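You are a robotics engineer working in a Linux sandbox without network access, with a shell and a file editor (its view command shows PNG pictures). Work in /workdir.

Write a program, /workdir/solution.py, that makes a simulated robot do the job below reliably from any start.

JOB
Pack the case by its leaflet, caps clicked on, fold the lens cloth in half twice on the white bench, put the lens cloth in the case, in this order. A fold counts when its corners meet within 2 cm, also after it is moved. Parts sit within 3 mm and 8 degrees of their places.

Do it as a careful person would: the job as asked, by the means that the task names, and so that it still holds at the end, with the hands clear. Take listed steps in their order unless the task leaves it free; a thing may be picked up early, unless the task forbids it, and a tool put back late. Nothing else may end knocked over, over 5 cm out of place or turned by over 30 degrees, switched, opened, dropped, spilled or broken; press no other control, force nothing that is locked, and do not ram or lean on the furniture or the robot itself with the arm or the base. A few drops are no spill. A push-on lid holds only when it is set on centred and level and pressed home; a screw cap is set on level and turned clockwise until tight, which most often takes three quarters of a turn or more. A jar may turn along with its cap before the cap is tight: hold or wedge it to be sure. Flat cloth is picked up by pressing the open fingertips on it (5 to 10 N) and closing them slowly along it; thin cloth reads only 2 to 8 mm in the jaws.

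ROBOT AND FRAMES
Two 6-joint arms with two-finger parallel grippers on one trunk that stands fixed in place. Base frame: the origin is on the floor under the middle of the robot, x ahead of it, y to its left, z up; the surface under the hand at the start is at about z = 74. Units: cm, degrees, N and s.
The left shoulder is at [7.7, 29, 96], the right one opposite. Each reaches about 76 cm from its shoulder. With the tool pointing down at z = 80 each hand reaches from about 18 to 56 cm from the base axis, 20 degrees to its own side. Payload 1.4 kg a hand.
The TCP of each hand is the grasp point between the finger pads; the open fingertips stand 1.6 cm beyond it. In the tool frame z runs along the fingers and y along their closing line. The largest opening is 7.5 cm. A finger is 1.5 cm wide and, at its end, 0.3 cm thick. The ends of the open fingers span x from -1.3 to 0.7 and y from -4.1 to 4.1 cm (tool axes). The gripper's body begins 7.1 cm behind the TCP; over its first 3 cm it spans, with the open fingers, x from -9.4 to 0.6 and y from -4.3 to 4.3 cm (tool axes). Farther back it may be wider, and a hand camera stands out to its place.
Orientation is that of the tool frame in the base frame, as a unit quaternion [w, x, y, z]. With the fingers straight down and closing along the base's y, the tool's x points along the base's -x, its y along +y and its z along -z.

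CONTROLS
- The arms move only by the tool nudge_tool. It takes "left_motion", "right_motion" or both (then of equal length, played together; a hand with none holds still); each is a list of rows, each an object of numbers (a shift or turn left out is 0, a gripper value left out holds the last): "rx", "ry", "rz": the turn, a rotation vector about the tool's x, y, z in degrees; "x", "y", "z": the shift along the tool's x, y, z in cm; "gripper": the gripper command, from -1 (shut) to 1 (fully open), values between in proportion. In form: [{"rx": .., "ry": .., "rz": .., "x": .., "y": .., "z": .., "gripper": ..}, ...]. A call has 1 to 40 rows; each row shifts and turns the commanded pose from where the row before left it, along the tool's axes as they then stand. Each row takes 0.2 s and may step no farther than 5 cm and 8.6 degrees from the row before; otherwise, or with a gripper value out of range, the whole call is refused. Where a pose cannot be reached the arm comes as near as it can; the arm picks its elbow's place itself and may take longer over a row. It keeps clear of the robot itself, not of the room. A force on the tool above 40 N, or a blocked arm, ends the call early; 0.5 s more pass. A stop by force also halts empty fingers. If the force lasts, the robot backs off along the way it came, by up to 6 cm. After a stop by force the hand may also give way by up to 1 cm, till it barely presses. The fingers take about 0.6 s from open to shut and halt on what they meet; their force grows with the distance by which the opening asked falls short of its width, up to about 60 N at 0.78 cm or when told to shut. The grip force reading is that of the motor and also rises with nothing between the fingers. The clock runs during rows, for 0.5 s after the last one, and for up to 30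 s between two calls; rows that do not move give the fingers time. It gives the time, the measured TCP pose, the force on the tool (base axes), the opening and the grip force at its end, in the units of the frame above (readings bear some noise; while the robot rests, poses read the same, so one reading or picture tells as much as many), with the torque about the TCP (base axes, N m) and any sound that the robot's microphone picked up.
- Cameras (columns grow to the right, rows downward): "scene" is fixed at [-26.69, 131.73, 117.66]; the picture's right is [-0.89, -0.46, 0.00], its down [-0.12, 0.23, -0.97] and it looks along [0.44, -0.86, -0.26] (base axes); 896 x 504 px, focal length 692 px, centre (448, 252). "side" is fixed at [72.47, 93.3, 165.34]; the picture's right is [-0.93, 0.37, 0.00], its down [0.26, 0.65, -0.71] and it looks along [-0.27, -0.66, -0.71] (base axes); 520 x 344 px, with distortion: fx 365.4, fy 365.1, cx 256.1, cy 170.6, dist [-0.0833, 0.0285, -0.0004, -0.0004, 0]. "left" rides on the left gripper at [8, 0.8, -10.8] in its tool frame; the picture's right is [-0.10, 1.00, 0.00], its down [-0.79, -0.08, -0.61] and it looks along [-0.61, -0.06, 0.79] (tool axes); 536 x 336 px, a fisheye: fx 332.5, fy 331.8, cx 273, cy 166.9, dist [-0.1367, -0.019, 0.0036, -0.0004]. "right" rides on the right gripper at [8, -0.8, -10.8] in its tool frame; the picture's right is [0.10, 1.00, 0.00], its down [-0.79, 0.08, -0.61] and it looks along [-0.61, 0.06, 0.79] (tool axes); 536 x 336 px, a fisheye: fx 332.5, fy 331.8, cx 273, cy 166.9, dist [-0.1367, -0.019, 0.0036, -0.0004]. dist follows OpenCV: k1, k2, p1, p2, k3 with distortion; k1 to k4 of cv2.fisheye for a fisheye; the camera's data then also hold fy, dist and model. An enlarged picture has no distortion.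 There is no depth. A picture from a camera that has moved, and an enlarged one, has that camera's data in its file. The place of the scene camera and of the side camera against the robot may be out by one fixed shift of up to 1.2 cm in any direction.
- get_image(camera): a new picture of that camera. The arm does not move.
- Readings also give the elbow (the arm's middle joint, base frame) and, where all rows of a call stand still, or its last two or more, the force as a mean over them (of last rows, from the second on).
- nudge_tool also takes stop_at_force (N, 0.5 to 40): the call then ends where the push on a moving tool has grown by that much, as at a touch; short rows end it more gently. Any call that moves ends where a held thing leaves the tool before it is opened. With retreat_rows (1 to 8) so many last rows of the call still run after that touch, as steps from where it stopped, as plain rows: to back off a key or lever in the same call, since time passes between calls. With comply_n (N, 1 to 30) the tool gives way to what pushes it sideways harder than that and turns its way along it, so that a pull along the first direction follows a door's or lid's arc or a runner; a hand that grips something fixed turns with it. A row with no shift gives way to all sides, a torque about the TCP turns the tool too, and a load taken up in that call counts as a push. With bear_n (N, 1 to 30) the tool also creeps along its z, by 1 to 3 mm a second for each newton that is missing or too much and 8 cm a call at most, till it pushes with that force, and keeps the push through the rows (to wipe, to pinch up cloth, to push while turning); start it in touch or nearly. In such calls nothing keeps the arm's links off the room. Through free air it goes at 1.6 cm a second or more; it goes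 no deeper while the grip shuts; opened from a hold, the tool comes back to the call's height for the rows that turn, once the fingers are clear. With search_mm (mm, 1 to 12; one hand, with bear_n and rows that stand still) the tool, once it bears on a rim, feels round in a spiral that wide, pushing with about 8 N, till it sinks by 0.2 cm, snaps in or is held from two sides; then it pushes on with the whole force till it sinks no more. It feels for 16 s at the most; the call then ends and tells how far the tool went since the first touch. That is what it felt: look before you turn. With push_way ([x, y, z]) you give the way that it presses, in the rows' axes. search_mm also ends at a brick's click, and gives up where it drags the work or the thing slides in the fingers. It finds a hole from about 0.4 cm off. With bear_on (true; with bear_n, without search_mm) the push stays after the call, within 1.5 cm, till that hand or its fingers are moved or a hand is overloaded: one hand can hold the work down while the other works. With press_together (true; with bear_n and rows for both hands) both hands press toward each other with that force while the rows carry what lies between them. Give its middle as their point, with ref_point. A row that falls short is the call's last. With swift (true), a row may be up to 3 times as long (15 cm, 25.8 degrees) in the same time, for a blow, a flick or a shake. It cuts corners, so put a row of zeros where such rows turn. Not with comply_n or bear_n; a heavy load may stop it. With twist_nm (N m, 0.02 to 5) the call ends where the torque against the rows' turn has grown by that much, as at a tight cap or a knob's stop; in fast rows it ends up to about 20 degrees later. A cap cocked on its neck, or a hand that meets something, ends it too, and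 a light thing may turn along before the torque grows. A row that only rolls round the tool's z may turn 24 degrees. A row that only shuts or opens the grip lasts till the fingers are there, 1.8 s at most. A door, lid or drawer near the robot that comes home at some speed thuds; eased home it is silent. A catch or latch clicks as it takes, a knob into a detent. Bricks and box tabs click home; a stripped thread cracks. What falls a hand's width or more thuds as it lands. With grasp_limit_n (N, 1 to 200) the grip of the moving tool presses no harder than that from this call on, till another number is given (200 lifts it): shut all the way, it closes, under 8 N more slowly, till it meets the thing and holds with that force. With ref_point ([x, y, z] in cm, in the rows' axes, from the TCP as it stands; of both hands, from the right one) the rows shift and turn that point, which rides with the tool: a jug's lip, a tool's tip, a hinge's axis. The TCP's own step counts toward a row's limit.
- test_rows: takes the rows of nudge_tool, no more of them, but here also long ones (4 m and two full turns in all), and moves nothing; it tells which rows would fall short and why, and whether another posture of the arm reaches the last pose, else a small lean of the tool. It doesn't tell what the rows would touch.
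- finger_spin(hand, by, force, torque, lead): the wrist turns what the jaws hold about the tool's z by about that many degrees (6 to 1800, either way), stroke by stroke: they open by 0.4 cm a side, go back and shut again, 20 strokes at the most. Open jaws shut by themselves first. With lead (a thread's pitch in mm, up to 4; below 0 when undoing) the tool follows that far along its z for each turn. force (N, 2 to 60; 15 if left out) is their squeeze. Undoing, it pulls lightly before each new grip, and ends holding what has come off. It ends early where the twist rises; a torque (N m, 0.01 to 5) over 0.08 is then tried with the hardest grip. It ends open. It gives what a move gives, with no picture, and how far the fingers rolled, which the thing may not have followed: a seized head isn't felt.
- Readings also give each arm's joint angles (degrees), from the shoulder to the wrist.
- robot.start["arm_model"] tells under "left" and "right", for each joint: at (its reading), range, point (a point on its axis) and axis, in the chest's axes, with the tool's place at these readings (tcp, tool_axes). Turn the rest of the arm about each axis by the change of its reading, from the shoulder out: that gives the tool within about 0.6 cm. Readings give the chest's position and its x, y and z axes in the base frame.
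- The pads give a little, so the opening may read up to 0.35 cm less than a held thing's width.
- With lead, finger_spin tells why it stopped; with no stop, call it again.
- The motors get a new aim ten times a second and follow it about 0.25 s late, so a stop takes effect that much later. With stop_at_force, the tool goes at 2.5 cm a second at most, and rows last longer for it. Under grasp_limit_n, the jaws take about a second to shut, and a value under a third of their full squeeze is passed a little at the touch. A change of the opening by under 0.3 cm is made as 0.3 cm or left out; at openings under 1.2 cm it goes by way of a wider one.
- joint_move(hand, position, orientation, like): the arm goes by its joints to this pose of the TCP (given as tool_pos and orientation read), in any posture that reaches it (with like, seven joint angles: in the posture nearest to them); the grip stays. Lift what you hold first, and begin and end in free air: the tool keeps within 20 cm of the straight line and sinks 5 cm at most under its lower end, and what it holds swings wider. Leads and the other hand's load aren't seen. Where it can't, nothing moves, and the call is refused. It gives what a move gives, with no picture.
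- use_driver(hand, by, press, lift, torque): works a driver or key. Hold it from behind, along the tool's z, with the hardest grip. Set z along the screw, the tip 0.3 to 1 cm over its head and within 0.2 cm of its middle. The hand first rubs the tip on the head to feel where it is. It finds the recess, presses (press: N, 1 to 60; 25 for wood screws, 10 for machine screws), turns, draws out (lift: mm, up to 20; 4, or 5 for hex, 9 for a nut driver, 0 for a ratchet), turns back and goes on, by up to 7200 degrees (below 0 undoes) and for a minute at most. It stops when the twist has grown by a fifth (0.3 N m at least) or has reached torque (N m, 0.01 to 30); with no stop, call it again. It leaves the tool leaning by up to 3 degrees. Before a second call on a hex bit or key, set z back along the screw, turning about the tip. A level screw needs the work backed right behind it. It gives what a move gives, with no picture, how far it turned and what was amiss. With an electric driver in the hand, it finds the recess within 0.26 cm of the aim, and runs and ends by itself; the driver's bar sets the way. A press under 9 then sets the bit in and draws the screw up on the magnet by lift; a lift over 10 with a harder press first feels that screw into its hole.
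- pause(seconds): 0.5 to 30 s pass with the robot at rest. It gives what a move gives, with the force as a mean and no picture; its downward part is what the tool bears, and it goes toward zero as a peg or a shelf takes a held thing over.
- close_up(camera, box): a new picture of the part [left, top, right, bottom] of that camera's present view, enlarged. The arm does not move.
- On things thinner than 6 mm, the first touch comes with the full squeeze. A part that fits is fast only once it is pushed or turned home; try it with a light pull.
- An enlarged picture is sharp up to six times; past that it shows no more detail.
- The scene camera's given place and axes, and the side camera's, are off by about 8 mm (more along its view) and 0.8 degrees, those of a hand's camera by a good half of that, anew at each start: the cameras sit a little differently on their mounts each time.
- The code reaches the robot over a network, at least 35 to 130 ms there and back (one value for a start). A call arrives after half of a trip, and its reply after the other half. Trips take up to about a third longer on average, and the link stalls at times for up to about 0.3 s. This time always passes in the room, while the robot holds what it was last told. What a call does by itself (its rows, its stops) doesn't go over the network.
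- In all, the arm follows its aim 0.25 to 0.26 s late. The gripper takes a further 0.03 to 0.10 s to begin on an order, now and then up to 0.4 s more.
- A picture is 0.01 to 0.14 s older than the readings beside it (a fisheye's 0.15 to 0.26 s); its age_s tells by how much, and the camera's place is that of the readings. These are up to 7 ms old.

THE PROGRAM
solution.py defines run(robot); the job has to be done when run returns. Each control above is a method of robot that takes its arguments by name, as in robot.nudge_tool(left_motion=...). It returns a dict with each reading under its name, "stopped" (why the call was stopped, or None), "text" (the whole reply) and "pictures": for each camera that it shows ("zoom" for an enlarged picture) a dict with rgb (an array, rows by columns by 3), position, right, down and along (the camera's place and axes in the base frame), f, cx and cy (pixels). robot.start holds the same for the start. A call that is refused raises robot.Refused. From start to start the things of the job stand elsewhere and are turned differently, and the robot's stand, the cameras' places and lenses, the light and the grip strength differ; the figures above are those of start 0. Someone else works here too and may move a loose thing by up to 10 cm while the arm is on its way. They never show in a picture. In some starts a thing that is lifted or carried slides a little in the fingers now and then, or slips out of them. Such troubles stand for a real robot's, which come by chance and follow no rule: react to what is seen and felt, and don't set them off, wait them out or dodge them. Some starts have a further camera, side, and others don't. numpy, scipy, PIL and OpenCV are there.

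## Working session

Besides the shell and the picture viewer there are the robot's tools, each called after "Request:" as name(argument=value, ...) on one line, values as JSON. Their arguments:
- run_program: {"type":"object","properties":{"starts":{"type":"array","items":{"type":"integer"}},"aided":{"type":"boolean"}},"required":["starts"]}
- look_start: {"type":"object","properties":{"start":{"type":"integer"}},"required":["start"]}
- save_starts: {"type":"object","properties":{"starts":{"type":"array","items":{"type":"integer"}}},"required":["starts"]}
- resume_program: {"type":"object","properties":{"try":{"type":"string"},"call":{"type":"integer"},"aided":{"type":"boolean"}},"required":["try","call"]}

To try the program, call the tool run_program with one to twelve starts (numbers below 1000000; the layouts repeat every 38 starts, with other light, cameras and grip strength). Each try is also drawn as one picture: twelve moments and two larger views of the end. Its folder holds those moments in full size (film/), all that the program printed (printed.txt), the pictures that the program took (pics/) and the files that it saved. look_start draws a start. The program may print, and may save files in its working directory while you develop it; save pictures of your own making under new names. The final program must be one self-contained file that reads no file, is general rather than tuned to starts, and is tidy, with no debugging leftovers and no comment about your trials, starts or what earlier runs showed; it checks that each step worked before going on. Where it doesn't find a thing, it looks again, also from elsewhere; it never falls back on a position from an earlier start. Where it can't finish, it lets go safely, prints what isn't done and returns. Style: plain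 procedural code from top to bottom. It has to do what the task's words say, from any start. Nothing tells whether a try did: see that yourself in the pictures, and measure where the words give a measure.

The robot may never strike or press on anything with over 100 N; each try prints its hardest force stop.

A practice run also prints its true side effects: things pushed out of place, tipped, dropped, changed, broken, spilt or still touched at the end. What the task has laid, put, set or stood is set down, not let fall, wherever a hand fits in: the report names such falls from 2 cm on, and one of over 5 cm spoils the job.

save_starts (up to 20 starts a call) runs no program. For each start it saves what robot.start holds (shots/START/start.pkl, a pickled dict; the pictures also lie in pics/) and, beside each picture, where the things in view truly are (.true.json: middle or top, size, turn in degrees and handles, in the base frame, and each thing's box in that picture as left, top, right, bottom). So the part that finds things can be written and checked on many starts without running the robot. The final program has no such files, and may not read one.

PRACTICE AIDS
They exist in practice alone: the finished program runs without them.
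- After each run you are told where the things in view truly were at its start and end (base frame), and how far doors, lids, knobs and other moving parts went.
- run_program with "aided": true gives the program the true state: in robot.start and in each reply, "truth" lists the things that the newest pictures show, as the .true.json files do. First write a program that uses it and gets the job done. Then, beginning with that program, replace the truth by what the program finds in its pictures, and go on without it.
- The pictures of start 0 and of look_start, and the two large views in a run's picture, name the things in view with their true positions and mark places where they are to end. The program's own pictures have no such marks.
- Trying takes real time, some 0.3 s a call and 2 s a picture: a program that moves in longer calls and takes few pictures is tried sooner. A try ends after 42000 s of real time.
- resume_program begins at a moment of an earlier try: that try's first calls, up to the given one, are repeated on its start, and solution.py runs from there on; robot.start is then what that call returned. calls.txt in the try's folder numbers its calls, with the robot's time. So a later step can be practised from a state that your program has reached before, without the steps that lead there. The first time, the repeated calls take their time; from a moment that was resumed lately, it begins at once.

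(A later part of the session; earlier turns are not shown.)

```bash
cd /workdir/dev; cat p8.py
```

```text
# ---------------------------------------------------------------- handling the cloth

TIP = shift(.7, 0, 1.6)     # the corner of the fingertips that meets the bench
INSET = 1.2                 # how far from the cloth's side the fingertips pinch
LEANS = np.array([(turn, pitch, roll) for turn in range(-36, 37, 12) for pitch in range(-15, 46, 10)
                  for roll in range(-45, 61, 15)], float)
UPRIGHT = LEANS[(LEANS[:, 2] == 0) & (LEANS[:, 1] > 0)]
# First fold: how far past the middle each hand pinches, and its roll in laying down.
PAST, ROLL = {'left': .15, 'right': 0}, {'left': 15, 'right': 45}
GIRTH = np.array([8, 8, 8, 8, 6, 5, 4.5, 4.5, 4.5, 4.5])    # radii of an arm, from the shoulder to the hand
LOOSE, STRICT = (25, 50, 45), (10, 30, 12)      # leeways of a lean
NO_WAY = 50                 # the cost of what cannot be done
# Ways of the fingertips: distance to the side on which the cloth comes to lie, and height.
HOVER = np.array([(0, 0), (0, 7)])
LAY = np.array([(20, 14.5), (19, 12.2), (14, 10.3), (9, 7), (5, 3.5), (0, 1.2)])
GAPE = 4.7                  # opening of the fingers before they scoop
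SWING = .8                  # degrees by which the line of the hands turns for each cm of laying down
PULLS = (13, 17, 21)        # how far the strip may be drawn in as its near end is lifted
HEM = np.array([3.2, .6])   # how far the scooped corner comes to lie beyond the fingertips, ahead and to the left
SHUT = 0
STROKE = 4.4
TUCK = 1.4                  # by how much the fingers close on the top layers to take up their slack


def leaning(points, yaw, leans):
    """Tool poses with the fingertips at the points, for each lean (turn, pitch and roll) from the yaw."""
    turn, pitch, roll = np.reshape(leans, (-1, 3)).T
    R = Rotation.from_euler('ZXY', np.c_[yaw + turn, roll, 180 - pitch], degrees=True).as_matrix()
    poses = np.tile(np.eye(4), np.shape(points)[:-1] + (len(R), 1, 1))
    poses[..., :3, :3], poses[..., :3, 3] = R, np.asarray(points)[..., None, :] - R @ TIP[:3, 3]
    return poses


def way_points(places, line, way):
    """The points of a way that ends at each of the places, coming from the left of the line."""
    xy = np.reshape(places, (-1, 1, 2)) + way[:, :1] * direction(line + 90)
    return np.dstack([xy, np.broadcast_to(BENCH + way[:, 1], xy.shape[:2])])


def lean_costs(hand, points, yaw, leans, liked=(0, 15, 0), fence=(0, np.inf), leeway=LOOSE):
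    """What each lean costs at each point; much if out of reach, in the way of things, or beyond the fence.

    The fence keeps the hands apart. It is given by its bearing and its distance from the fingertips.
    """
    hull = hand_points(5)[::2] - TIP[:3, 3]
    cloud = hull[hull[:, 2] < -3] @ leaning(np.zeros(3), yaw, leans)[:, :3, :3].transpose(0, 2, 1)
    room = joint_room(hand, leaning(points, yaw, leans))
    free = (room > -8) & ((cloud[..., :2] @ direction(fence[0])).max(1) < fence[1])
    index = np.nonzero(free)
    cloud = points[index[:-1]][:, None] + cloud[index[-1]]
    free[index] = (on_map(W['floor'], cloud) < cloud[..., 2] - 1).all(1)
    return (3 * np.exp(-np.maximum(room, -8) / 3) + NO_WAY * (room < 0) + 9 * NO_WAY * ~free
            + (((leans - liked) / leeway) ** 2).sum(1))


def line_ends(middles, line, span):
    """Place, yaw and fence of each hand on a line: far apart both face along it, close together they face each other."""
    left, right = (middles + s * span / 2 * direction(line) for s in (1, -1))
    if span > 20:
        return {'right': (right, line, (line, 7.5)), 'left': (left, line, (line + 180, span - 9))}
    return {'right': (right, line, (line, 3.5)), 'left': (left, line + 180, (line + 180, 3.5))}


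def skeleton(hand, poses):
    """Middles of balls, with the radii in GIRTH, that fill the arm at each of the poses."""
    q = np.radians(joints_for(hand, poses))
    out = np.c_[direction(-SIDE[hand] * np.degrees(q[:, 0])), np.zeros(len(q))]
    angles = np.c_[q[:, 1], q[:, 1] + q[:, 2] - np.pi / 2, q[:, 1] + q[:, 2]][:, [0, 0, 0, 1, 2, 2, 2, 2], None]
    links = np.array([8.8, 8.8, 8.8, 6, 6.1, 6.1, 6.1, 6.1])[:, None] * (np.sin(angles) * out[:, None] + np.cos(angles) * [0, 0, 1])
    arm = [6, 30 * SIDE[hand], 96] + 2 * out[:, None] + np.cumsum(links, 1)
    return np.hstack([arm, placed_points(poses, np.array([(-4.4, 0, -16.6), (-4.4, 0, -11)]))])


def lean_pair(point, line, span, liked, leeway=LOOSE):
    """The cost and the poses of the best leans for both hands around a point, with the arms clear of each other."""
    costs, poses, balls = [], [], []
    for hand, (place, yaw, fence) in line_ends(point[:2], line, span).items():
        cost = lean_costs(hand, np.r_[place, point[2]][None], yaw, LEANS, liked[hand], fence, leeway)[0]
        good = cost.argsort()[:60]
        costs.append(cost[good])
        poses.append(leaning(np.r_[place, point[2]], yaw, LEANS[good]))
        balls.append(skeleton(hand, poses[-1]))
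    gaps = (norm(balls[0][:, None, :, None] - balls[1][:, None]) - GIRTH[:, None] - GIRTH).min((2, 3))
    cost = costs[0][:, None] + costs[1] + np.exp(np.minimum(4 - gaps, 6))
    i, j = np.unravel_index(cost.argmin(), cost.shape)
    note(('gap', gaps[i, j]))
    return cost[i, j], {'right': poses[0][i], 'left': poses[1][j]}


def both_cost(middles, line, span, way):
    """For each middle the cost of having both hands upright on the line, at the heights of the way."""
    return sum(lean_costs(hand, way_points(places, line, way), yaw, UPRIGHT, fence=fence).mean(1).min(-1)
               for hand, (places, yaw, fence) in line_ends(middles, line, span).items())


def lay_cost(end, line, span):
    """The cost of drawing the hanging cloth down till the fingertips are around the end."""
    liked, way = {hand: (0, 20, ROLL[hand]) for hand in SIDE}, LAY[[0, 3, -1]]
    return np.mean([lean_pair(point, line + SWING * aside, span, liked, LOOSE if aside else STRICT)[0]
                    for point, aside in zip(way_points(end, line, way)[0], way[:, 0])])


def flip_costs(middles, line, width, length, pull):
    """For each middle of a strip, the cost of laying its near end on its far end."""
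    ahead, span = direction(line - 90), width - 2.2
    starts = middles - (length / 2 - 3) * ahead
    room = (middles - pull * ahead)[:, 0] - abs(ahead[1]) * width / 2 - W['front']
    return (both_cost(starts - ahead, line, span, HOVER) + both_cost(starts - (pull - 8) * ahead, line, span, np.array([(0, 13)]))
            + both_cost(starts + (length - 1 - pull) * ahead, line, span, HOVER) + room / 15 + NO_WAY * (room < 2) + (pull - 13) / 2)


def free_places(line, width, length, step=2.0):
    """Middles at which such a rectangle lies on the bench, clear of all things."""
    middles = grid_points(np.arange(W['front'] + 6, 62, step), np.arange(-40, 40, step))[:, :2]
    ground = spots((middles[:, None], line, width, length), *grid_points(*[np.linspace(-1, 1, 15)] * 2).T[:2])
    return middles[((on_map(W['floor'], ground) == BENCH) & (ground[..., 0] > W['front'])).all(1)]


def cheapest(options, what):
    """The rest of the option whose first entry, its cost, is the lowest."""
    best = min(options, key=lambda option: option[0], default=[np.inf])
    note(('cost', what, round(best[0], 1)))
    if best[0] > NO_WAY / 3:
        raise Trouble('there is no way to ' + what)
    return best[1:]


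def fingertips(hand):
    return (tool_now(hand) @ TIP)[:3, 3]


def set_all_fingers(hands, widths):
    return send({hand: [joints_for(hand, W['command'][hand])] * len(widths) for hand in hands}, widths)


def bear_down(hand, force):
    for _ in range(3):
        height = fingertips(hand)[2]
        press(hand, TIP, force)
        if height - fingertips(hand)[2] < .6:
            break


def land(hand, down, width, force):
    """Presses the open fingertips on the cloth at the pose."""
    glide(hand, shift(z=.8) @ down, 1.5, width)
    settle(hand, shift(z=.8) @ down, within=(.15, .15, .4, .7, .7, 3))
    glide(hand, shift(z=-.2) @ down, .4)
    bear_down(hand, force)


def pinch(hands, width, sweep=(0, 0), shut=0):
    """Closes the fingers along the cloth on which they press; gives the hands that have not got it.

    With a sweep the hands move that way meanwhile, so that the finger on that side stays where it is.
    The press is eased before the fingers shut, or cloth would jam under them.
    """
    W['squeeze'].update(dict.fromkeys(hands, 200))
    widths = np.arange(width, 1.25, -.35 if any(sweep) else -.2)
    steps = np.c_[np.outer((width - widths) / 2 + 1.3, sweep), (widths - width) / 20]
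    send({hand: [joints_for(hand, shift(*step) @ W['command'][hand]) for step in steps] for hand in hands}, widths)
    for hand in hands:
        press(hand, TIP, 1.5)
    if not set_all_fingers(hands, [shut, shut]):
        set_all_fingers(hands, [shut, shut])
    for hand in hands:
        press(hand, TIP, 0)
    return [hand for hand in hands if opening(hand) < .08]


def scoop(downs, inward):
    """Gathers all layers at an edge of the cloth: one finger sweeps in over the bench while the other stays on the cloth."""
    for hand, down in downs.items():
        tip = (down @ TIP)[:3, 3]
        land(hand, pose(rot(4.5 * np.r_[inward[1], -inward[0], 0]), tip) @ shift(*-tip) @ down, GAPE, 6)
    note('landed2')
    return pinch(downs, GAPE, inward, SHUT)


def glide_all(ends):
    follow(paths_to({hand: tool_now(hand) for hand in ends}, ends, 1))


def lift(hands, height):
    glide_all({hand: shift(z=height) @ tool_now(hand) for hand in hands})


def unpinch(hands, width):
    """Opens the fingers and lifts them off."""
    widths = np.minimum(np.arange(1.3, width + 1, .6), width)
    follow({hand: [tool_now(hand)] * len(widths) for hand in hands}, widths)
    lift(hands, 6)


def slide(piece, goal, goal_line):
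    """Draws the flat cloth over the bench under both fingertips, till its middle lies at the goal."""
    middle, line, width, length = piece
    steps = np.linspace(0, 1, 3 + int(max(norm(goal - middle), abs(goal_line - line) / 3) / 1.5))
    frames = np.array([pose(rot([0, 0, line - 90 + k * (goal_line - line)]), [*(middle + k * (goal - middle)), BENCH])
                       for k in steps])
    options = []
    for x, y, _ in grid_points(np.array([-1, 0, 1]) * (length / 2 - 5), np.array([-1, 0, 1]) * (width / 2 - 5.5)):
        way = apply(frames[-1], [x, y, 0]) - apply(frames[0], [x, y, 0])
        lead = unit(way) @ (apply(frames[0], [x, y, 0]) - frames[0][:3, 3])
        for hand in SIDE:
            for yaw in range(-180, 180, 30):
                for pitch in (5, 20, 35):
                    poses = frames @ tool([x, y, 0], yaw, pitch) @ inv(TIP)
                    room, cloud = joint_room(hand, poses).min(), placed_points(poses, hand_points(6)[::2])
                    if room > 2 and (on_map(W['floor'], cloud) < cloud[..., 2] + 1).all():
                        options.append((-norm(way) - lead + pitch / 10 + 20 / room, hand, poses))
    hand, poses = cheapest(options, 'slide the cloth into reach')
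    use(hand)
    travel(hand, shift(z=2) @ poses[0], 6)
    settle(hand, shift(z=.6) @ poses[0], within=(.5, .5, .4, .6, .6, 5))
    follow({hand: [poses[0]] * 8 + list(poses)}, bear_n=3)
    lag = (poses[-1] @ TIP)[:2, 3] - fingertips(hand)[:2]       # the soft wrist stays behind by about as much each time
    follow({hand: path_to(tool_now(hand), shift(*lag) @ poses[-1], least=8)}, bear_n=3)
    glide(hand, shift(z=4) @ tool_now(hand), 1.5)


def bring_near(piece):
    """Slides the flat cloth to where both hands reach the ends of its midline; tells whether that was needed."""
    middle, line, width, length = piece
    now, options = both_cost(middle, line, width - 2 * INSET, HOVER)[0], []
    for goal_line in range(70, 111, 10):
        middles = free_places(goal_line, width - 1, length - 1, 1.5)
        cost = both_cost(middles, goal_line, width - 2 * INSET, HOVER) + norm(middles - middle) / 40
        options += [(c + abs(goal_line - line) / 100, m, goal_line) for c, m in zip(cost, middles)]
    goal, goal_line = cheapest(options + [(now - .8, middle, line)], 'reach the cloth with both hands')
    if goal is not middle:
        slide(piece, goal, goal_line)
    return goal is not middle


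# ---------------------------------------------------------------- folding

def pose_to_see(hand, down, places):
    """The pose nearest to a hover over down at which the hand's camera shows most of the ground around the places."""
    view, wrist = W['open view'][hand], shift(-4.4, 0, -24)
    around = np.vstack([grid_points([x - 1.6, x + 1.6], [y - 1.6, y + 1.6]) for x, y in places])
    options = []
    for tilt, height, _ in grid_points(np.arange(0, 36, 5), np.arange(7, 20)):
        T = shift(z=height) @ down @ wrist @ twist([0, 0, 0, 0, tilt, 0]) @ inv(wrist)
        cloud = apply(T, hand_points(4))
        if (T @ TIP)[2, 3] > BENCH + 5.5 and (cloud[:, 2] > on_map(W['floor'], cloud) + 1.5).all():
            hidden = ~usable(view, project(view, apply(view['tool'] @ inv(T), around)))
            options.append((hidden.sum() + tilt / 25 + height / 15 + np.maximum(1 - joint_room(hand, T), 0), T))
    return cheapest(options, 'look at the cloth')[0]


def upright_lean(hand, place, yaw, fence):
    return UPRIGHT[lean_costs(hand, way_points(place, 0, HOVER), yaw, UPRIGHT, fence=fence)[0].sum(0).argmin()]


def view_from_above(hand, down, places):
    """Takes a picture of the places and then hovers over the pose."""
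    travel(hand, pose_to_see(hand, down, places), 4)
    view = look(hand)
    glide(hand, shift(z=4) @ down)
    return view


def aim_between(hand, down, piece):
    """Moves the pose for a pinch at the hand's side of the flat cloth till it is midway between the two corners."""
    line, place, out = piece[1], (down @ TIP)[:2, 3], direction(piece[1]) * SIDE[hand]
    corners, ahead = spots(piece, [1, -1], SIDE[hand]), direction(line - 90)
    view = view_from_above(hand, down, corners)
    seen = [see_corner(view, corner, bearing(corner - piece[0])) for corner in corners]
    edge = see_edge(view, place + INSET * out - 2.5 * ahead, 5 * ahead, -out)
    moved = [ahead @ (found - corner) for found, corner in zip(seen, corners) if found is not None]
    note(('aim', hand, *seen, edge))
    if edge is None and not moved:
        raise Trouble('the cloth is not where it was')
    return shift(*((np.mean(moved) if moved else 0) + PAST[hand]) * ahead - (edge or 0) * out) @ down


def move_line(point, line, span, liked, leeway=LOOSE, width=None):
    """Brings the fingertips of both hands together onto a line around a point; with a width they open on the way."""
    left, right = fingertips('left'), fingertips('right')
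    start, start_line, ways = (left + right) / 2, bearing(left - right), {hand: [tool_now(hand)] for hand in SIDE}
    for k in np.linspace(0, 1, 2 + int(max(norm(point - start) / 6, abs(line - start_line) / 15)))[1:]:
        cost, poses = lean_pair(start + k * (point - start), start_line + k * (line - start_line), span, liked, leeway)
        note(('pair', cost))
        for hand, way in paths_to({hand: way[-1] for hand, way in ways.items()}, poses, .4 if width else 1.5, 4).items():
            ways[hand] += way
    widths = width and np.minimum(opening('left') + .7 * np.arange(2, len(ways['left']) + 1), width)
    if not follow({hand: way[1:] for hand, way in ways.items()}, widths) or min(map(opening, SIDE)) < .06:
        raise Trouble('the cloth slipped from the fingers')
    return poses


def plan_strip(piece):
    """Where the fingertips end the first fold, and on what line, so that both hands reach the strip for the second."""
    middle, line, width, length = piece
    span, options = width - 2 * INSET, []
    for goal_line in range(-20, 31, 10):
        middles, left = free_places(goal_line, width + 3, length / 2 + 3, 1.5), direction(goal_line + 90)
        ends = middles - (length / 4 - 2.3) * left
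        cost = np.min([sum(flip_costs(middles + astray * left, goal_line + 90, length / 2, width, pull) for astray in (0, 2.5)) / 2
                       for pull in PULLS], 0) + norm(middles - middle) / 100
        for i in (cost + both_cost(ends, goal_line, span, LAY[-1:]) / 10).argsort()[:12]:
            options.append((cost[i] + lay_cost(ends[i], goal_line, span) + abs(goal_line) / 100, ends[i], goal_line))
    return cheapest(options, 'lay down the folded cloth')


def fold_first(piece):
    """Lifts the cloth by both ends of its midline, so that the halves hang together, and draws it down as a strip."""
    middle, line, width, length = piece
    W['floor'] = floor_map(1.7)
    goal, goal_line = plan_strip(piece)
    W['floor'] = floor_map(.8)
    leans, downs = {}, {}
    park('left')
    for hand, (place, yaw, fence) in line_ends(middle, line, width - 2 * INSET).items():
        leans[hand] = upright_lean(hand, place, yaw, fence)
        downs[hand] = aim_between(hand, leaning(np.r_[place, BENCH], yaw, leans[hand])[0], piece)
    note(('fold', goal, goal_line, *leans.values()))
    empty = list(downs)
    for gape in (4.2, 4.6, 5.2):
        for hand in empty:
            land(hand, downs[hand], gape, 8)
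        pinch(empty, gape)
        lift(empty, 1.5)
        empty = [hand for hand in SIDE if opening(hand) < .08]
        if not empty:
            break
        note(('aim', 'again', empty))
        lift(empty, 2)
    else:
        raise Trouble('the hands did not get the cloth')
    note('pinched')
    left, right = fingertips('left'), fingertips('right')
    span, rolled = norm(left - right) - .3, {hand: (0, leans[hand][1], ROLL[hand]) for hand in SIDE}
    lift(SIDE, 2)
    move_line((left + right) / 2 + [0, 0, 15.5], bearing(left - right), span, leans)
    for k, point in enumerate(way_points(goal, goal_line, LAY)[0]):
        move_line(point, goal_line + SWING * LAY[k, 0], span, *((leans,) if k < 1 else (rolled,) if k < 4 else (rolled, STRICT)))
    unpinch(SIDE, 3.5)
    note('rel')
    park_both()
    return goal + (length / 4 - 2.3) * direction(goal_line + 90), goal_line + 90, length / 2, width


def scoop_end(piece):
    """Scoops up both layers of the strip's near end. Gives the leans, and how far from the side the left hand holds."""
    _, line, width, _ = piece
    axes = direction(line + np.array([-90, 0]))
    ends = line_ends(spots(piece, -1, 0) + (GAPE / 2 - .9) * axes[0], line, width - 2.2)
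    leans, corners, empty = {hand: upright_lean(hand, *end) for hand, end in ends.items()}, {}, list(ends)
    park('left')
    for _ in range(4):
        downs = {}
        for hand in empty:
            corner, down = spots(piece, -1, SIDE[hand]), leaning(np.r_[ends[hand][0], BENCH], ends[hand][1], leans[hand])[0]
            seen = see_corner(view_from_above(hand, down, [corner]), corner, line + 90 - 45 * SIDE[hand])
            note(('aim', hand, corner, seen))
            corners[hand] = corner if seen is None else seen
            downs[hand] = shift(*corners[hand] - corner) @ down
        empty = scoop(downs, axes[0])
        if opening('left') > .6:        # cloth that is jammed across the fingers is not held well
            empty.append('left')
        note('shut2')
        if not empty:
            inset, holds = (corners['left'] - fingertips('left')[:2]) @ axes[1], {hand: tool_now(hand) for hand in SIDE}
            glide_all({hand: shift(*.9 * axes[0], 4) @ T for hand, T in holds.items()})
            left_behind = cloth_share(look('left'), corners['left'] + [1.2, -1.5] @ axes, .8)
            note(('aim', 'behind', round(left_behind, 2)))
            note('lifted2')
            empty = [hand for hand in SIDE if opening(hand) < .08 or hand == 'left' and left_behind > .4]
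            if not empty:
                return leans, inset
            glide_all({hand: shift(*-axes[0] * (hand in empty), .5) @ T for hand, T in holds.items()})
        unpinch(empty, 3)
    raise Trouble('the hands do not get both layers of the cloth')


def fold_second(piece):
    """Lays the strip's near end on its far end and strokes it flat."""
    middle, line, width, length = piece
    axes = direction(line + np.array([-90, 0]))
    pull = cheapest([(flip_costs(middle[None], line, width, length, pull)[0] / 5, pull) for pull in PULLS], 'fold the strip')[0]
    leans, inset = scoop_end(piece)
    start, across = (fingertips('left') + fingertips('right'))[:2] / 2, (fingertips('left') - fingertips('right'))[:2]
    span, turn = norm(across) - .2, 0
    for along, z in (6.1 - pull, 13), (9.1 - pull, 10.5):
        move_line(np.r_[start + along * axes[0], BENCH + z], bearing(across), span, leans)
    note('way2')
    far = spots(piece, 1, 1) + [-pull, 1.3] @ axes
    for along, aside, z in (-5, 1.5, 5), (-2.5, 1.5, 2.7), (0, .5, 1.8), (0, 0, .8):
        end = far + ([along, aside - inset] - HEM) @ axes - span / 2 * direction(line + turn)
        poses = move_line(np.r_[end, BENCH + z], line + turn, span, leans, STRICT)
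        seen = see_corner(look('left'), far, line - 45) if aside else None
        note(('aim', 'far', far, seen, round(inset, 1)))
        far = far if seen is None else seen
        other = see_corner(look('right'), far - width * axes[1], line - 135, height=1.2) if aside and not along else None
        turn = turn if other is None else np.clip(bearing(far - other) - line, -6, 6)
    for hand, T in poses.items():
        settle(hand, T @ TIP, TIP, (.15, .15, .3, 4, 4, 8), 4)
    note('laid2')
    for along, z in (STROKE, .6), (STROKE, -.4), (STROKE, 2.5), (STROKE - 4.4, 2.5), (STROKE - 3.55, .9), (STROKE - 3.55, -.2):
        move_line(np.r_[end + along * axes[0], BENCH + z], line + turn, span, leans, STRICT, 3.4)
        if along == STROKE and z != .6: note('stroked2')
    bear_down('left', 6)
    note('borne2')
    widths = np.linspace(3.4, 3.4 - TUCK, 5)
    set_fingers('left', widths[1:])
    note('nipped2')
    set_fingers('left', widths[-2::-1])
    press('left', TIP, 0)
    note('opened2')
    move_line(np.r_[end + (STROKE - 3.55) * axes[0], BENCH + 7], line + turn, span, leans)
    note('rel2')
    park('right')
    W['active'] = 'left'
    return far - [length / 4, width / 2] @ axes, line, width, length / 2


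# ---------------------------------------------------------------- bringing the folded cloth into the case

NIP = 2.5       # how far from the closed corner the fingertips pinch
TRAIL = 10.0    # how far behind the fingertips lies the point about which the dragged cloth turns
LANE = -21.0    # the x, in the case's frame, along which it passes the case


def drag_way(place, course, reach):
    """Points of the fingertips and courses that draw the cloth along the front of the case and slantwise into the bay.

    The cloth's middle is reach behind the fingertips.
    """
    case = W['scene']['case']
    slant = direction(45)
    pivot = apply(inv(case), np.r_[place - TRAIL * direction(course), BENCH])[:2]
    stations = [(LANE, min(pivot[1] - 8, CASE_HALF[1] + 12)), BAY_MIDDLE + LANE * slant / slant[0],
                BAY_MIDDLE - (TRAIL - reach + .8) * slant]
    stations = stations[2 if pivot[1] - pivot[0] < BAY_MIDDLE[1] + 4 else 1 if pivot[1] < CASE_HALF[1] + 14 else 0:]
    pivots, courses = [pivot], [course - bearing(case[:, 0])]
    for station in stations:
        turn = (bearing(station - pivots[-1]) - courses[-1] + 180) % 360 - 180
        swing, run = 1 + int(abs(turn) / 9), 1 + int(norm(station - pivots[-1]) / 2)
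        pivots += [pivots[-1]] * swing + list(np.linspace(pivots[-1], station, run + 1)[1:])
        courses += list(courses[-1] + turn * np.minimum(np.arange(1, swing + run + 1) / swing, 1))
    xy = np.array(pivots) + TRAIL * direction(np.array(courses))
    outside = (abs(xy) - CASE_HALF).max(1)
    heights = np.interp(outside, [4, 8], [CASE_RIM + 1.5, 1.6])
    return apply(case, np.c_[xy, heights]), np.array(courses) + bearing(case[:, 0])


def plan_drag(points, courses):
    """The hand, its pose for the pinch and its poses along as much of the way as is best done with one hold."""
    holds = []
    for hand in SIDE:
        for flip in (0, 180):
            along = np.array([lean_costs(hand, p[None], c + flip, LEANS, (0, 20, 0))[0] for p, c in zip(points, courses)])
            take = np.array([lean_costs(hand, way_points(p[:2], 0, HOVER), c + flip, UPRIGHT, (0, 20, 0))[0].mean(0)
                             for p, c in zip(points, courses)]) + (UPRIGHT[:, 0] / 12) ** 2 + 9 * (points[:, 2:] > BENCH + 2)
            holds.append((hand, flip, along, take))
    rest = np.zeros(len(points))
    for i in range(len(points) - 2, -1, -1):
        options = [(2 + take[i].min() + np.maximum.accumulate(along[i:].min(1))[1:] + rest[i + 1:], hand, flip, along, take)
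                   for hand, flip, along, take in holds]
        cost, hand, flip, along, take = min(options, key=lambda option: option[0].min())
        rest[i] = cost.min()
    cheapest([(rest[0] - 4,)], 'bring the cloth to the case')
    poses = [leaning(p, c + flip, LEANS[k])[0] for p, c, k in zip(points[:cost.argmin() + 2], courses, along.argmin(1))]
    return hand, leaning(np.r_[points[0, :2], BENCH], courses[0] + flip, UPRIGHT[take[0].argmin()])[0], poses


def drag(hand, down, poses):
    """Pinches the cloth at the pose down and draws it through the poses, as far as it stays in the fingers."""
    land(hand, down, 6, 5)
    if pinch([hand], 6):
        return
    note('nipped')
    way = sum((path_to(A, B, 1.5, 5) for A, B in zip([tool_now(hand)] + poses, poses)), [])
    for i in range(0, len(way), 12):
        if not follow({hand: way[i:i + 12]}) or opening(hand) < .08:
            return
        note('dragged')
    glide(hand, shift(z=BENCH + 1.2 - fingertips(hand)[2]) @ tool_now(hand), .6)


def stow(piece, course):
    """Draws the folded cloth by its closed corner, which points along the course, till it is seen in the bay."""
    for _ in range(7):
        middle, line, width, length = piece
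        reach = np.hypot(width, length) / 2 - NIP
        place = middle + reach * direction(course)
        points, courses = drag_way(place, course, reach)
        hand, down, poses = plan_drag(points, courses)
        note(('drag', hand, place, course, heading(down), len(poses), len(points)))
        use(hand)
        travel(hand, shift(z=7) @ down, 6)
        corner = place + NIP * direction(course)
        seen = see_corner(look(hand), corner, course, 4, .7)
        drag(hand, down if seen is None else shift(*seen - corner) @ down, poses[1:])
        course = courses[norm(points[:, :2] - fingertips(hand)[:2]).argmin()]
        piece = fingertips(hand)[:2] - reach * direction(course), course + 45, width, length
        unpinch([hand], 4.5)
        note('left')
        piece = rectangle(see_cloth(hand, piece), course + 45)
        course = piece[1] - 45
        note(('aim', 'bay', apply(inv(W['scene']['case']), [*piece[0], BENCH])[:2] - BAY_MIDDLE, piece[1:]))
        if max(piece[2:]) > 1.5 * max(width, length):
            raise Trouble('the cloth has come unfolded')
        if (abs(apply(inv(W['scene']['case']), [*piece[0], BENCH])[:2] - BAY_MIDDLE) < 3).all():
            return
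    raise Trouble('the cloth does not get into the bay')
```

```bash
cd /workdir/dev; cat p5.py p6.py p9.py z2.py z4.py b.sh fin.py
```

```text
# ---------------------------------------------------------------- planning the packing

ORDER = ('loupe', 'tin', 'blower', 'brush', 'cleaner', 'swab tube', 'tin cap', 'swab cap', 'cleaner cap')
# For each cap: the part it closes, the height of its seat on that part and the height of the neck's top.
CAP = {'tin cap': ('tin', 2.37, 3.2), 'swab cap': ('swab tube', 5.92, 6.86), 'cleaner cap': ('cleaner', 6.04, 7.04)}
# For each part: the radius where it is held, heights of the fingertips over its foot, and the squeeze (N).
HOLD = {'loupe': (1.8, (2.0,), 45), 'tin': (2.3, (1.5,), 45), 'blower': (2.25, (2.3, 3.0), 25),
        'brush': (1.1, (2.2, 3.0), 45), 'cleaner': (1.68, (2.6, 3.9), 40), 'swab tube': (1.28, (2.8, 4.1), 40),
        'tin cap': (2.4, (.2,), 35), 'swab cap': (1.39, (.25,), 35), 'cleaner cap': (1.44, (.5, 1.1), 35)}
PITCHES = (-42, -34, -10, 0, 10, 20, 28, 35, 41, 46, 50, 54, 58)
TURNS = np.array([twist([0, 0, 0, 0, 0, yaw]) for yaw in range(-180, 180, 10)])
EYE = np.array([8, 0, -10.8])       # the hand's camera in the tool frame


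def goal_of(name):
    """Where a part belongs."""
    if name in CAP:
        return goal_of(CAP[name][0]) @ shift(z=CAP[name][1])
    return W['scene']['case'] @ shift(*POCKET[name][:2], CASE_FLOOR)


def hold_of(name, tip, pitch):
    """The tool's pose in the frame of a part that it holds with its fingertips at this height."""
    s, c = np.sin(np.radians(pitch)), np.cos(np.radians(pitch))
    return tool([-(.9 if name in CAP or name == 'tin' else .5) * s, 0, tip + 1.6 * c + .75 * abs(s)], 0, pitch)


def hold_costs(hand, name, hold, frames, spare):
    """For each pose of the part, the least cost at which the hand holds it so, and the index of the turn for that."""
    poses = np.array(frames)[:, None] @ TURNS @ hold
    room = np.minimum(joint_room(hand, poses), joint_room(hand, shift(z=4) @ poses) + 2)
    cost = np.where((room > 0) & (poses[..., 2, 2] < -.45),
                    1.2 * np.exp(-room / 6) + .001 * abs(joints_for(hand, poses)[..., 5]), np.inf)
    fine = np.isfinite(cost)
    if fine.any():
        body = np.vstack([hand_points(2 * HOLD[name][0] + spare), [(11.5, y, -21) for y in (-3.5, 0, 3.5)]])
        sight = placed_points(poses[fine], np.outer(np.linspace(.25, 1, 7), EYE - [0, 0, 4]))
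        cost[fine] += (crowding(placed_points(poses[fine], body), [name])
                       + .6 * (floor_under(sight, 0, [name]) > sight[..., 2]).any(1))
    return cost.min(1), cost.argmin(1)


def free_stands(name):
    """Poses in which the part could stand on the bench for a while."""
    places = apply(W['scene']['case'], grid_points(np.arange(-26, 7, 4), np.arange(-30, 27, 4), 0))
    return [shift(*p) for p in places[(floor_under(places, 5.5, [name]) == BENCH) & (places[:, 0] > W['front'] + 4)]
            if not len(W['cloth']) or cv2.pointPolygonTest(np.float32(W['cloth']), tuple(p[:2]), True) < -4]


def plan_move(name):
    """The hand, its hold, and the part's pose at both ends of the move: to its place, or to a stand on the way there."""
    holds = [(hand, hold_of(name, tip, pitch), .05 * (hand != W['active']) + (pitch - 12) ** 2 / 5000 + tip / 20
              + .3 * sum(miss[:2] == (name, hand) and abs(miss[2] - pitch) < 9 for miss in W['missed']))
             for hand in SIDE for tip in HOLD[name][1] for pitch in PITCHES]
    start, goal, extra = W['scene'][name], goal_of(name), np.array([h[2] for h in holds])

    def costs(frames, spare):
        return map(np.array, zip(*(hold_costs(hand, name, hold, frames, spare) for hand, hold, _ in holds)))

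    (leave, leave_turn), (arrive, arrive_turn) = costs([start], 1.6), costs([goal], .7)
    i = (leave[:, 0] + arrive[:, 0] + extra).argmin()
    cost, end = leave[i, 0] + arrive[i, 0], goal @ TURNS[arrive_turn[i, 0]]
    stands = free_stands(name) if cost > leave.min() + arrive.min() + .6 else []
    if stands:
        pause, pause_turn = costs(stands, 1.6)
        first, second = pause + leave + extra[:, None], pause + arrive + extra[:, None]
        k = (first.min(0) + second.min(0)).argmin()
        j, last = first[:, k].argmin(), second[:, k].argmin()
        by_stand = max(leave[j, 0], pause[j, k]) + max(arrive[last, 0], pause[last, k]) + .3
        if by_stand < cost:
            i, cost, end = j, by_stand, stands[k] @ TURNS[pause_turn[j, k]]
    if cost > 12:
        raise Trouble('no hand can bring the %s to its place' % name)
    return *holds[i][:2], start @ TURNS[leave_turn[i, 0]], end


def plan_stand(hand, name):
    """The best pose in which to stand the held part on the bench, as upright as the hand can have it."""
    pitch = heading(inv(W['grip']))[1]
    lean = twist([0, 0, 0, 0, pitch - np.clip(pitch, PITCHES[0], PITCHES[-2]), 0])
    lean[2, 3] = -apply(lean, part_points(name))[:, 2].min()
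    stands = np.reshape(free_stands(name), (-1, 4, 4))
    cost, turn = hold_costs(hand, name, lean @ inv(W['grip']), stands, 1.6)
    cost += norm(stands[:, :3, 3] - tool_now(hand)[:3, 3]) / 50
    return cheapest(zip(cost, stands @ TURNS[turn] @ lean), 'set the %s down' % name)[0]


# ---------------------------------------------------------------- packing

IN_FINGERS = np.array([.6, .25, .6, 2, 6, .001])
SWINGS = (0, 20, -20, 40, -40)
IN_CASE = np.array([.3, .3, .3, 6, 6, .001])
ASIDE = .15 * np.array([(0, 0), (0, 0), (-1, 0), (1, 0), (0, 1), (0, -1), (0, 0)])      # aims of the tries to set a part in


def look_at(hand, name, around=3):
    """A picture and a close look at a part."""
    view, half = look(hand), height_of(name) / 2
    return [view, close_look(view, apply(W['scene'][name], [0, 0, half - .5]), half + around)]


def follow_case(view):
    """If the view shows the case elsewhere, moves it there with its contents; tells whether it did."""
    seen, case = see_case(view), W['scene']['case']
    off = np.zeros(6) if seen is None else between(case, seen[0]) * [1, 1, 0, 0, 0, 1]
    moved = norm(off[:2]) > 1.5 or abs(off[5]) > 3
    for name in ['case'] + [name for name in SHAPE if seated(name)] if moved else []:
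        W['scene'][name] = case @ twist(off) @ inv(case) @ W['scene'][name]
    return moved


def watch(hand, name, held=()):
    """Views of a part from the hand and, if the case shows how they go together, one from the parked hand."""
    views = look_at(hand, name)
    aligned = align(views, held)
    if (not aligned or norm((views[0]['tool'] - tool_now(hand))[:3, 3]) > 1.2) and follow_case(look(OTHER[hand])):
        raise Trouble('the case has been moved')
    if aligned:
        far = look_at(OTHER[hand], name, 8)
        for view in far:
            view['other hand'] = views[0]['tool'], opening(hand)
        if align(far):
            return views + far[1:]
    return views


def find_again(name):
    """Seeks a part that is not where it was thought to be: first near there, then all over the bench."""
    places, views = ground_places(), []
    regions = [places[norm(places - W['lost'][name]) < 15]] if name in W['lost'] else []
    for region, looks in zip(regions + [places], (3, 6) if regions else (7,)):
        targets = region[::1 + len(region) // 150] + [0, 0, 2]
        need = np.ones(len(targets))
        for k in range(looks):
            hand, T, worth = best_view(SIDE, targets, need)
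            use(hand)
            travel(hand, T, FULL_OPEN)
            views.append(look(hand))
            align(views[-1:])
            need = need * (1 - .8 * worth)
            found = search_part(views[-3:], name, region) if k else None
            if found is not None:
                W['scene'][name] = found
                return
    raise Trouble('the %s is not to be found' % name)


def lose(name):
    if name in W['scene']:
        W['lost'][name] = np.r_[W['scene'].pop(name)[:2, 3], BENCH]


def holds(hand, name):
    return W['squeeze'][hand] < 200 and -1.5 < opening(hand) - 2 * HOLD[name][0] < .8 and opening(hand) > .5


def pick(hand, name, hold):
    """Takes a part with the hold and lifts it a little; tells whether it was there and came along."""
    width, planned = 2 * HOLD[name][0] + 2, W['scene'][name]
    above = planned @ hold @ shift(z=-np.clip((height_of(name) + 2.8 - hold[2, 3]) / -hold[2, 2], 5, 9))
    cloud = apply(above, hand_points(width))
    travel(hand, shift(z=np.clip((floor_under(cloud, 1.2) + 1.2 - cloud[:, 2]).max(), 0, 8)) @ above, width)
    for rise, spread in ((1.0, .8), (0, .3)):
        spread = [spread, spread, .2, .001, .001, .001] if planned[2, 2] > .9999 else [spread] * 3 + [4, 4, .001]
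        seen = see_part(look_at(hand, name), name, [W['scene'][name]], spread)
        if seen is None or norm(seen[:3, 3] - planned[:3, 3]) > 2:
            if rise:
                return False
            seen = W['scene'][name]
        W['scene'][name], T = seen, shift(z=rise) @ seen @ hold
        if rise:
            travel(hand, T)
        else:
            glide(hand, T, .5)
        settle(hand, T, within=(.3, .3, .3, 3, 3, 5) if rise else (.12, .12, .12, 1.2, 1.2, 5))
    note(('down', hand, name))
    W['grip'] = inv(tool_now(hand)) @ seen
    W['grip'][1, 3] = 0
    W['first grip'] = W['grip']
    W['squeeze'][hand] = HOLD[name][2]
    set_fingers(hand, [0, 0])
    if holds(hand, name):
        glide(hand, shift(z=2) @ tool_now(hand), .5)
    note(('up', hand, name))
    return holds(hand, name)


def see_held(hand, name, goal, swings=(0,)):
    """Finds how the part lies in the fingers. Gives its goal, moved by the arm's present error."""
    if not holds(hand, name):
        raise Trouble('the %s slipped from the fingers' % name)
    W['scene'][name] = tool_now(hand) @ W['grip']
    views = watch(hand, name, [name])
    pads = views[0]['tool'] @ shift(z=1)
    guesses = [pads @ twist([0, 0, 0, 0, swing, 0]) @ inv(pads) @ W['scene'][name] @ shift(z=-slip)
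               for swing in swings for slip in (0, 1)]
    seen = see_part(views, name, guesses, IN_FINGERS / (1 if len(views) > 2 else 2))
    if seen is None:
        raise Trouble('the %s is not seen in the fingers' % name)
    W['scene'][name], W['grip'] = seen, inv(views[0]['tool']) @ seen
    if name in CAP and goal[2, 3] > BENCH + 2:
        base = see_part(views, CAP[name][0], [goal_of(CAP[name][0])], [.2, .2, .1, 4, 4, .001])
        goal = goal if base is None else pose(goal[:3, :3], apply(base, [0, 0, CAP[name][1]]))
    note(('held', name, seen, goal, len(views)))
    return tool_now(hand) @ inv(views[0]['tool']) @ goal


def carry(hand, name, goal):
    """Brings the held part to a pose in free air."""
    travel(hand, goal @ inv(W['grip']), load=(name, apply(W['grip'], part_points(name))))


def hover(hand, goal, rise, within):
    """Brings the held part over the goal: first up or across, then down."""
    miss = miss_of(hand, shift(z=rise) @ goal, W['grip'])
    if norm(miss[:2]) > .3 and abs(miss[2]) > .3:
        corner = shift(*-miss[:2], rise) if miss[2] > 0 else shift(z=rise - miss[2])
        settle(hand, corner @ goal, W['grip'], (.25, .25, .3, 4, 4, 8), 4)
    if miss[2] < -.8:
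        glide(hand, shift(z=rise + .2) @ goal @ inv(W['grip']), .5)
    settle(hand, shift(z=rise) @ goal, W['grip'], (within, within, .2, 1.5, 1.5, 6))


def strain(hand, grip, forces):
    """By how many degrees each joint gives when the frame grip pushes with each force (base axes)."""
    now = tool_now(hand)
    lever = np.degrees(jacobian(hand, joints_for(hand, now), shift(*(now @ grip)[:3, 3]))[:3]) / 100
    return forces @ lever / STIFFNESS


def leads(hand, grip, forces):
    """By how much each joint's command has to lead for the frame grip to push with each force."""
    lead = strain(hand, grip, forces)
    return W['sag'][hand] + lead + SLACK * np.tanh(lead)


def press(hand, grip, force):
    """Pushes the frame grip straight down with the force."""
    start, end = joints_for(hand, W['command'][hand]), read_joints(hand) + leads(hand, grip, np.array([0, 0, -force]))
    return send({hand: [start + (end - start) * k for k in (.34, .67, 1, 1)]})


def rub(hand, T, force, sideways):
    """Presses the held part down at the pose and pushes it round in all directions, so that it finds its way in."""
    k = np.arange(14)
    round_about = sideways * np.interp(k, [0, 2, 11, 13], [0, 1, 1, 0])[:, None] * direction(45 * k + 180) * [1, 1.4]
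    forces = np.c_[(round_about + [.08 * force, 0]) @ T[:2, :2].T, -force * np.interp(k, [0, 2, 11, 13], [.3, 1, 1, .7])]
    return send({hand: motor_angles(hand, T @ inv(W['grip'])) + leads(hand, W['grip'], forces)})


def lower(hand, goal, entry, lean):
    """Lowers the held part step by step, but no farther than it follows. Gives its height over the goal."""
    for k, rise in enumerate(np.arange(entry - .3, -.75, -.45)):
        glide(hand, shift(z=rise) @ goal @ twist(lean * ([k < 1] * 3 + [k < 2] * 3)) @ inv(W['grip']), .25)
        left = -miss_of(hand, goal, W['grip'])[2]
        if left > rise + .5 or left < .15:
            break
    return left


def aim(hand, name, place, goal, spot, rise):
    """Brings the held part by sight over a spot near its goal. Gives the goal as last seen."""
    for _ in range(3):
        hover(hand, goal @ spot, rise, .15)
        goal = see_held(hand, name, place)
        slid = between(inv(W['first grip']), inv(W['grip']))
        if norm(slid[:3]) > 1.8 or norm(slid[3:]) > 12:
            raise Trouble('the %s has slid in the fingers' % name)
        miss = miss_of(hand, goal @ spot, W['grip'])
        if norm(miss[:2]) < .25 and norm(miss[3:5]) < 3:
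            break
    hover(hand, goal @ spot, rise, .1)
    return goal


def insert(hand, name, place):
    """Sets the held part into its pocket or onto its neck, edge first, and sees that it has gone in straight."""
    entry = CAP[name][2] - CAP[name][1] if name in CAP else FOAM_TOP - CASE_FLOOR
    over = height_of(CAP[name][0]) - CAP[name][1] if name in CAP else entry
    deep, lean = max(entry - .5, .55), np.array([-.25, 0, 0, 0, -4 if name in CAP else 4, 0])
    carry(hand, name, shift(z=over + 2) @ place)
    goal = see_held(hand, name, place, SWINGS)
    if norm(between(W['first grip'], W['grip'])[3:]) > 12:
        raise Trouble('the %s has swung in the fingers' % name)
    hover(hand, goal, over + .8, .2)
    for aside in ASIDE:
        goal = aim(hand, name, place, goal, shift(*aside) @ twist(lean), entry + .6)
        spot = goal @ shift(*aside)
        left = lower(hand, spot, entry, lean)
        note(('tap', hand, name, goal))
        for sideways in (1, 1.8, 2.6):
            if left > deep and norm(miss_of(hand, spot, W['grip'])[:2]) < .45 and 'snap' not in W['heard']:
                rub(hand, shift(z=entry - .1) @ spot @ twist(lean * [0, 0, 0, 1, 1, 1]), 4, sideways)
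                left = -miss_of(hand, goal, W['grip'])[2]
                note(('rub', hand, name, goal))
        if 'snap' in W['heard']:
            return
        if left < deep + .15:
            glide(hand, shift(z=-.3) @ goal @ inv(W['grip']), .25)
            goal = see_held(hand, name, place)
            miss = miss_of(hand, goal, W['grip'])
            note(('in', name, miss))
            if -miss[2] < deep and norm(miss[:2]) < .35 and norm(miss[3:5]) < 8:
                return
        press(hand, np.eye(4), 0)
        glide(hand, shift(z=entry + .8 + miss_of(hand, goal, W['grip'])[2]) @ tool_now(hand), .3)
    raise Trouble('the %s does not go in' % name)


def click_on(hand, name):
    """Presses a held cap harder and harder till it snaps on."""
    for force in range(4, 33, 4):
        if 'snap' in W['heard'] or not press(hand, W['grip'], force):
            break
    note(('clicked', name, force, W['heard']))
    if 'snap' in W['heard']:
        W['clicked'].add(name)


def set_down(hand, name, place):
    """Stands the held part on the bench."""
    carry(hand, name, shift(z=2) @ place)
    try:
        place = see_held(hand, name, place, SWINGS)
    except Trouble:
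        if not holds(hand, name):
            raise
    hover(hand, place, .7, .5)
    glide(hand, shift(z=-.6) @ place @ inv(W['grip']), .3)
    W['scene'][name] = shift(*(tool_now(hand) @ W['grip'])[:2, 3], BENCH)


def put_aside(hand, name):
    """Stands the held part on some free spot; tells whether it stayed in the fingers till there."""
    for _ in range(3):
        try:
            set_down(hand, name, plan_stand(hand, name))
            return True
        except Trouble:
            note(('trouble',))
            W['scene'][name] = tool_now(hand) @ W['grip']
            if not holds(hand, name):
                return False
            glide(hand, shift(z=3) @ tool_now(hand), 1)
    foot = apply(tool_now(hand) @ W['grip'], part_points(name))
    glide(hand, shift(z=(floor_under(foot, 0, [name]) - foot[:, 2]).max()) @ tool_now(hand), .5)
    return False


def let_go(hand, name):
    """Eases the arm, opens the fingers as far as there is room and lifts them off the part."""
    press(hand, np.eye(4), 0)
    T, widths = tool_now(hand), 2 * HOLD[name][0] + np.array([.9, 1.4, 2])
    costs = np.array([crowding(apply(T, hand_points(width)), [name]) for width in widths])
    set_fingers(hand, [widths[costs <= costs[0] + .1].max()] * 2)
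    W['squeeze'][hand] = 200
    glide(hand, T @ shift(z=-np.clip((W['scene'][name][2, 3] + height_of(name) + 2.5 - T[2, 3]) / -T[2, 2], 5, 8)), 1)


def seated(name):
    if name not in W['scene'] or name in CAP and name not in W['clicked']:
        return False
    off = between(goal_of(name), W['scene'][name])
    return norm(off[:2]) < .4 and abs(off[2]) < .25 and norm(off[3:5]) < 6.5


def review(hand, name):
    """Looks whether the part just put in, and those before it, sit in their places."""
    W['scene'][name] = goal_of(name)
    views = watch(hand, name)
    for other in ORDER:
        if other == name or seated(other) or other in W['clicked'] and other not in W['scene']:
            goal = goal_of(other)
            _, share, count, _ = fit(views, other, goal, IN_CASE / 6, (.15, .1))
            note(('review', other, share, count))
            W['scene'][other] = goal
            if other == name or share < .6 and count > 60:
                guesses = [goal @ twist([0, 0, rise, *tilt * direction(way), 0])
                           for rise, tilt in ((.7, 20), (1, 45)) for way in range(0, 360, 60)]
                seen = see_part(views, other, [goal, goal @ shift(z=1.3)] + guesses, IN_CASE)
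                note(('seat', other, seen))
                if seen is None:
                    lose(other)
                else:
                    W['scene'][other] = seen


def move_part(name):
    """Takes a part to its place or nearer to it. If that goes amiss, it is stood on the bench or sought anew."""
    for cap in W['clicked']:
        if CAP[cap][0] == name:
            W['scene'].pop(cap, None)
    hand, hold, W['scene'][name], end = plan_move(name)
    use(hand)
    W['heard'], there = '', False
    try:
        there = pick(hand, name, hold)
        if not there:
            raise Trouble('the %s was not taken' % name)
        if end[2, 3] > BENCH:
            insert(hand, name, end)
            if name in CAP:
                click_on(hand, name)
        else:
            set_down(hand, name, end)
    except Trouble:
        note(('trouble',))
        W['missed'].append((name, hand, heading(hold)[1]))
        if holds(hand, name):
            there = put_aside(hand, name)
        elif W['squeeze'][hand] < 200:
            there, W['scene'][name] = False, tool_now(hand) @ W['grip']
    let_go(hand, name)
    if norm((W['scene'][name] - goal_of(name))[:2, 3]) < 1.5:
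        review(hand, name)
    elif not there:
        lose(name)


def pack_case():
    """Puts the parts in and the caps on, in the leaflet's order, till all are seen in their places."""
    tries = dict.fromkeys(ORDER, 0)
    while not all(map(seated, ORDER)):
        name = next(name for name in ORDER if not seated(name))
        tries[name] += 1
        if tries[name] > 14:
            raise Trouble('the %s does not get into its place' % name)
        try:
            if name in W['scene']:
                move_part(name)
            else:
                find_again(name)
        except Trouble:
            note(('trouble',))
            tries[name] += 2
            lose(name)
            back_off()




# ---------------------------------------------------------------- the job

def let_cloth_go():
    """Lowers what the hands hold of the cloth, lets go and gets the hands out of the way."""
    holding = [hand for hand in SIDE if opening(hand) < 1.2]
    if holding:
        follow(paths_to({hand: tool_now(hand) for hand in holding},
                        {hand: shift(z=on_map(W['floor'], fingertips(hand)) + 1.5 - fingertips(hand)[2]) @ tool_now(hand)
                         for hand in holding}, 1))
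        unpinch(holding, 4)
    back_off()
    park_both()


def fold_cloth():
    """Folds the cloth twice, looking at its outline before and after each step. Gives the packet's rectangle."""
    piece = rectangle(W['cloth']) if len(W['cloth']) else (apply(W['scene']['case'], [-8, 35, 0])[:2], 90, 40, 40)
    piece, slides = rectangle(see_cloth('left', piece)), 0
    side = (piece[2] + piece[3]) / 2
    for _ in range(10):
        try:
            if min(piece[2:]) > .75 * side:
                slides += 1
                if slides > 4 or not bring_near(piece):
                    note(('stage', 'FLAT', piece))
                    piece = fold_first(piece)
            elif piece[3] > .75 * side:
                note(('stage', 'STRIP', piece))
                piece = fold_second(piece)
            elif piece[2] < .75 * side:
                note(('stage', 'PACKET', piece))
                return piece
        except Trouble:
            note(('trouble',))
            let_cloth_go()
        piece = rectangle(see_cloth('left', piece), piece[1])
    raise Trouble('the cloth does not get folded')


def run(robot):
    W.update({'robot': robot, 'reply': robot.start, 'heard': '', 'active': None, 'command': {}, 'open view': {},
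              'scene': {}, 'lost': {}, 'missed': [], 'clicked': set(), 'adrift': set(),
              'whites': {hand: [] for hand in SIDE}})
    for key, value in (('offset', np.zeros(6)), ('drift', np.zeros(3)), ('mount', np.eye(4)), ('sag', np.zeros(6)),
                       ('squeeze', 200)):
        W[key] = dict.fromkeys(SIDE, value)
    to_do = ['packing the case', 'folding the cloth', 'putting the cloth in the case']
    try:
        views = survey()
        W['front'], W['cloth'] = find_front(views), cloth_outline(views)[0]
        pack_case()
        to_do.pop(0)
        note(('stage', 'PACKED', None))
        W['floor'] = floor_map(1.5)
        packet = fold_cloth()
        to_do.pop(0)
        stow(packet, packet[1] + 135)
        to_do.pop(0)
        park(W['active'])
    except Trouble as trouble:
        note(('trouble',))
        print('Not done: %s, as %s.' % (', '.join(to_do) or 'parking the hand', trouble))
        with contextlib.suppress(Trouble):
            let_cloth_go() if 'floor' in W else back_off()

_run=run
def run(robot):
    try: _run(robot)
    except Exception: log(traceback.format_exc());print('CRASH',traceback.format_exc()[-200:])
    log('END',len(CALLS),W['reply']['time_s'],round(time.time()-T0))
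    if 'truth' in robot.start and not MOCK: verdict();st('end')
    dump()

def pack_case(): pass
def verdict(): pass
def stow(*a): pass
_run4=run
def run(robot):
    globals().update(VAR.get(START,{}))
    if START in VAR: print(VAR[START])
    try: _run4(robot)
    except Exception: log(traceback.format_exc());print('CRASH',traceback.format_exc()[-200:])
    dump()
VAR={}
def tipstate(tag,way,stays):
    r=tc();c=np.zeros((4,3)) if r is None else np.c_[(r[:,:2]-FR['o'])@np.c_[FR['u'],[-FR['u'][1],FR['u'][0]]],r[:,2]-74]
    log('  ',tag,*['| %.2f %.1f %.1f'%(fingertips(h)@way+opening(h)/2-stays[h],np.degrees(tool_now(h)[2,1]*np.sign(tool_now(h)[:3,1]@way)),opening(h)) for h in SIDE],c[:,0].round(1),c[1:3,2].round(1))
#!/bin/bash
cd /workdir/dev; ./mk.sh p1.py p2.py p3.py p4.py p5.py p6.py p7.py p8.py p9.py dbg.py cx.py rx.py y0.py y4.py z1.py "$@"
"""builds the final solution.py"""
import re,py_compile
t=''.join(open(f'/workdir/dev/p{i}.py').read().strip('\n')+'\n\n\n' for i in range(1,10)).rstrip('\n')+'\n'
t=''.join(l for l in t.splitlines(True) if not re.search(r'\bnote\(',l))
open('/workdir/solution.py','w').write(t);py_compile.compile('/workdir/solution.py',doraise=True)
print(t.count('\n'),'lines; longest',max(map(len,t.split('\n'))))
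```

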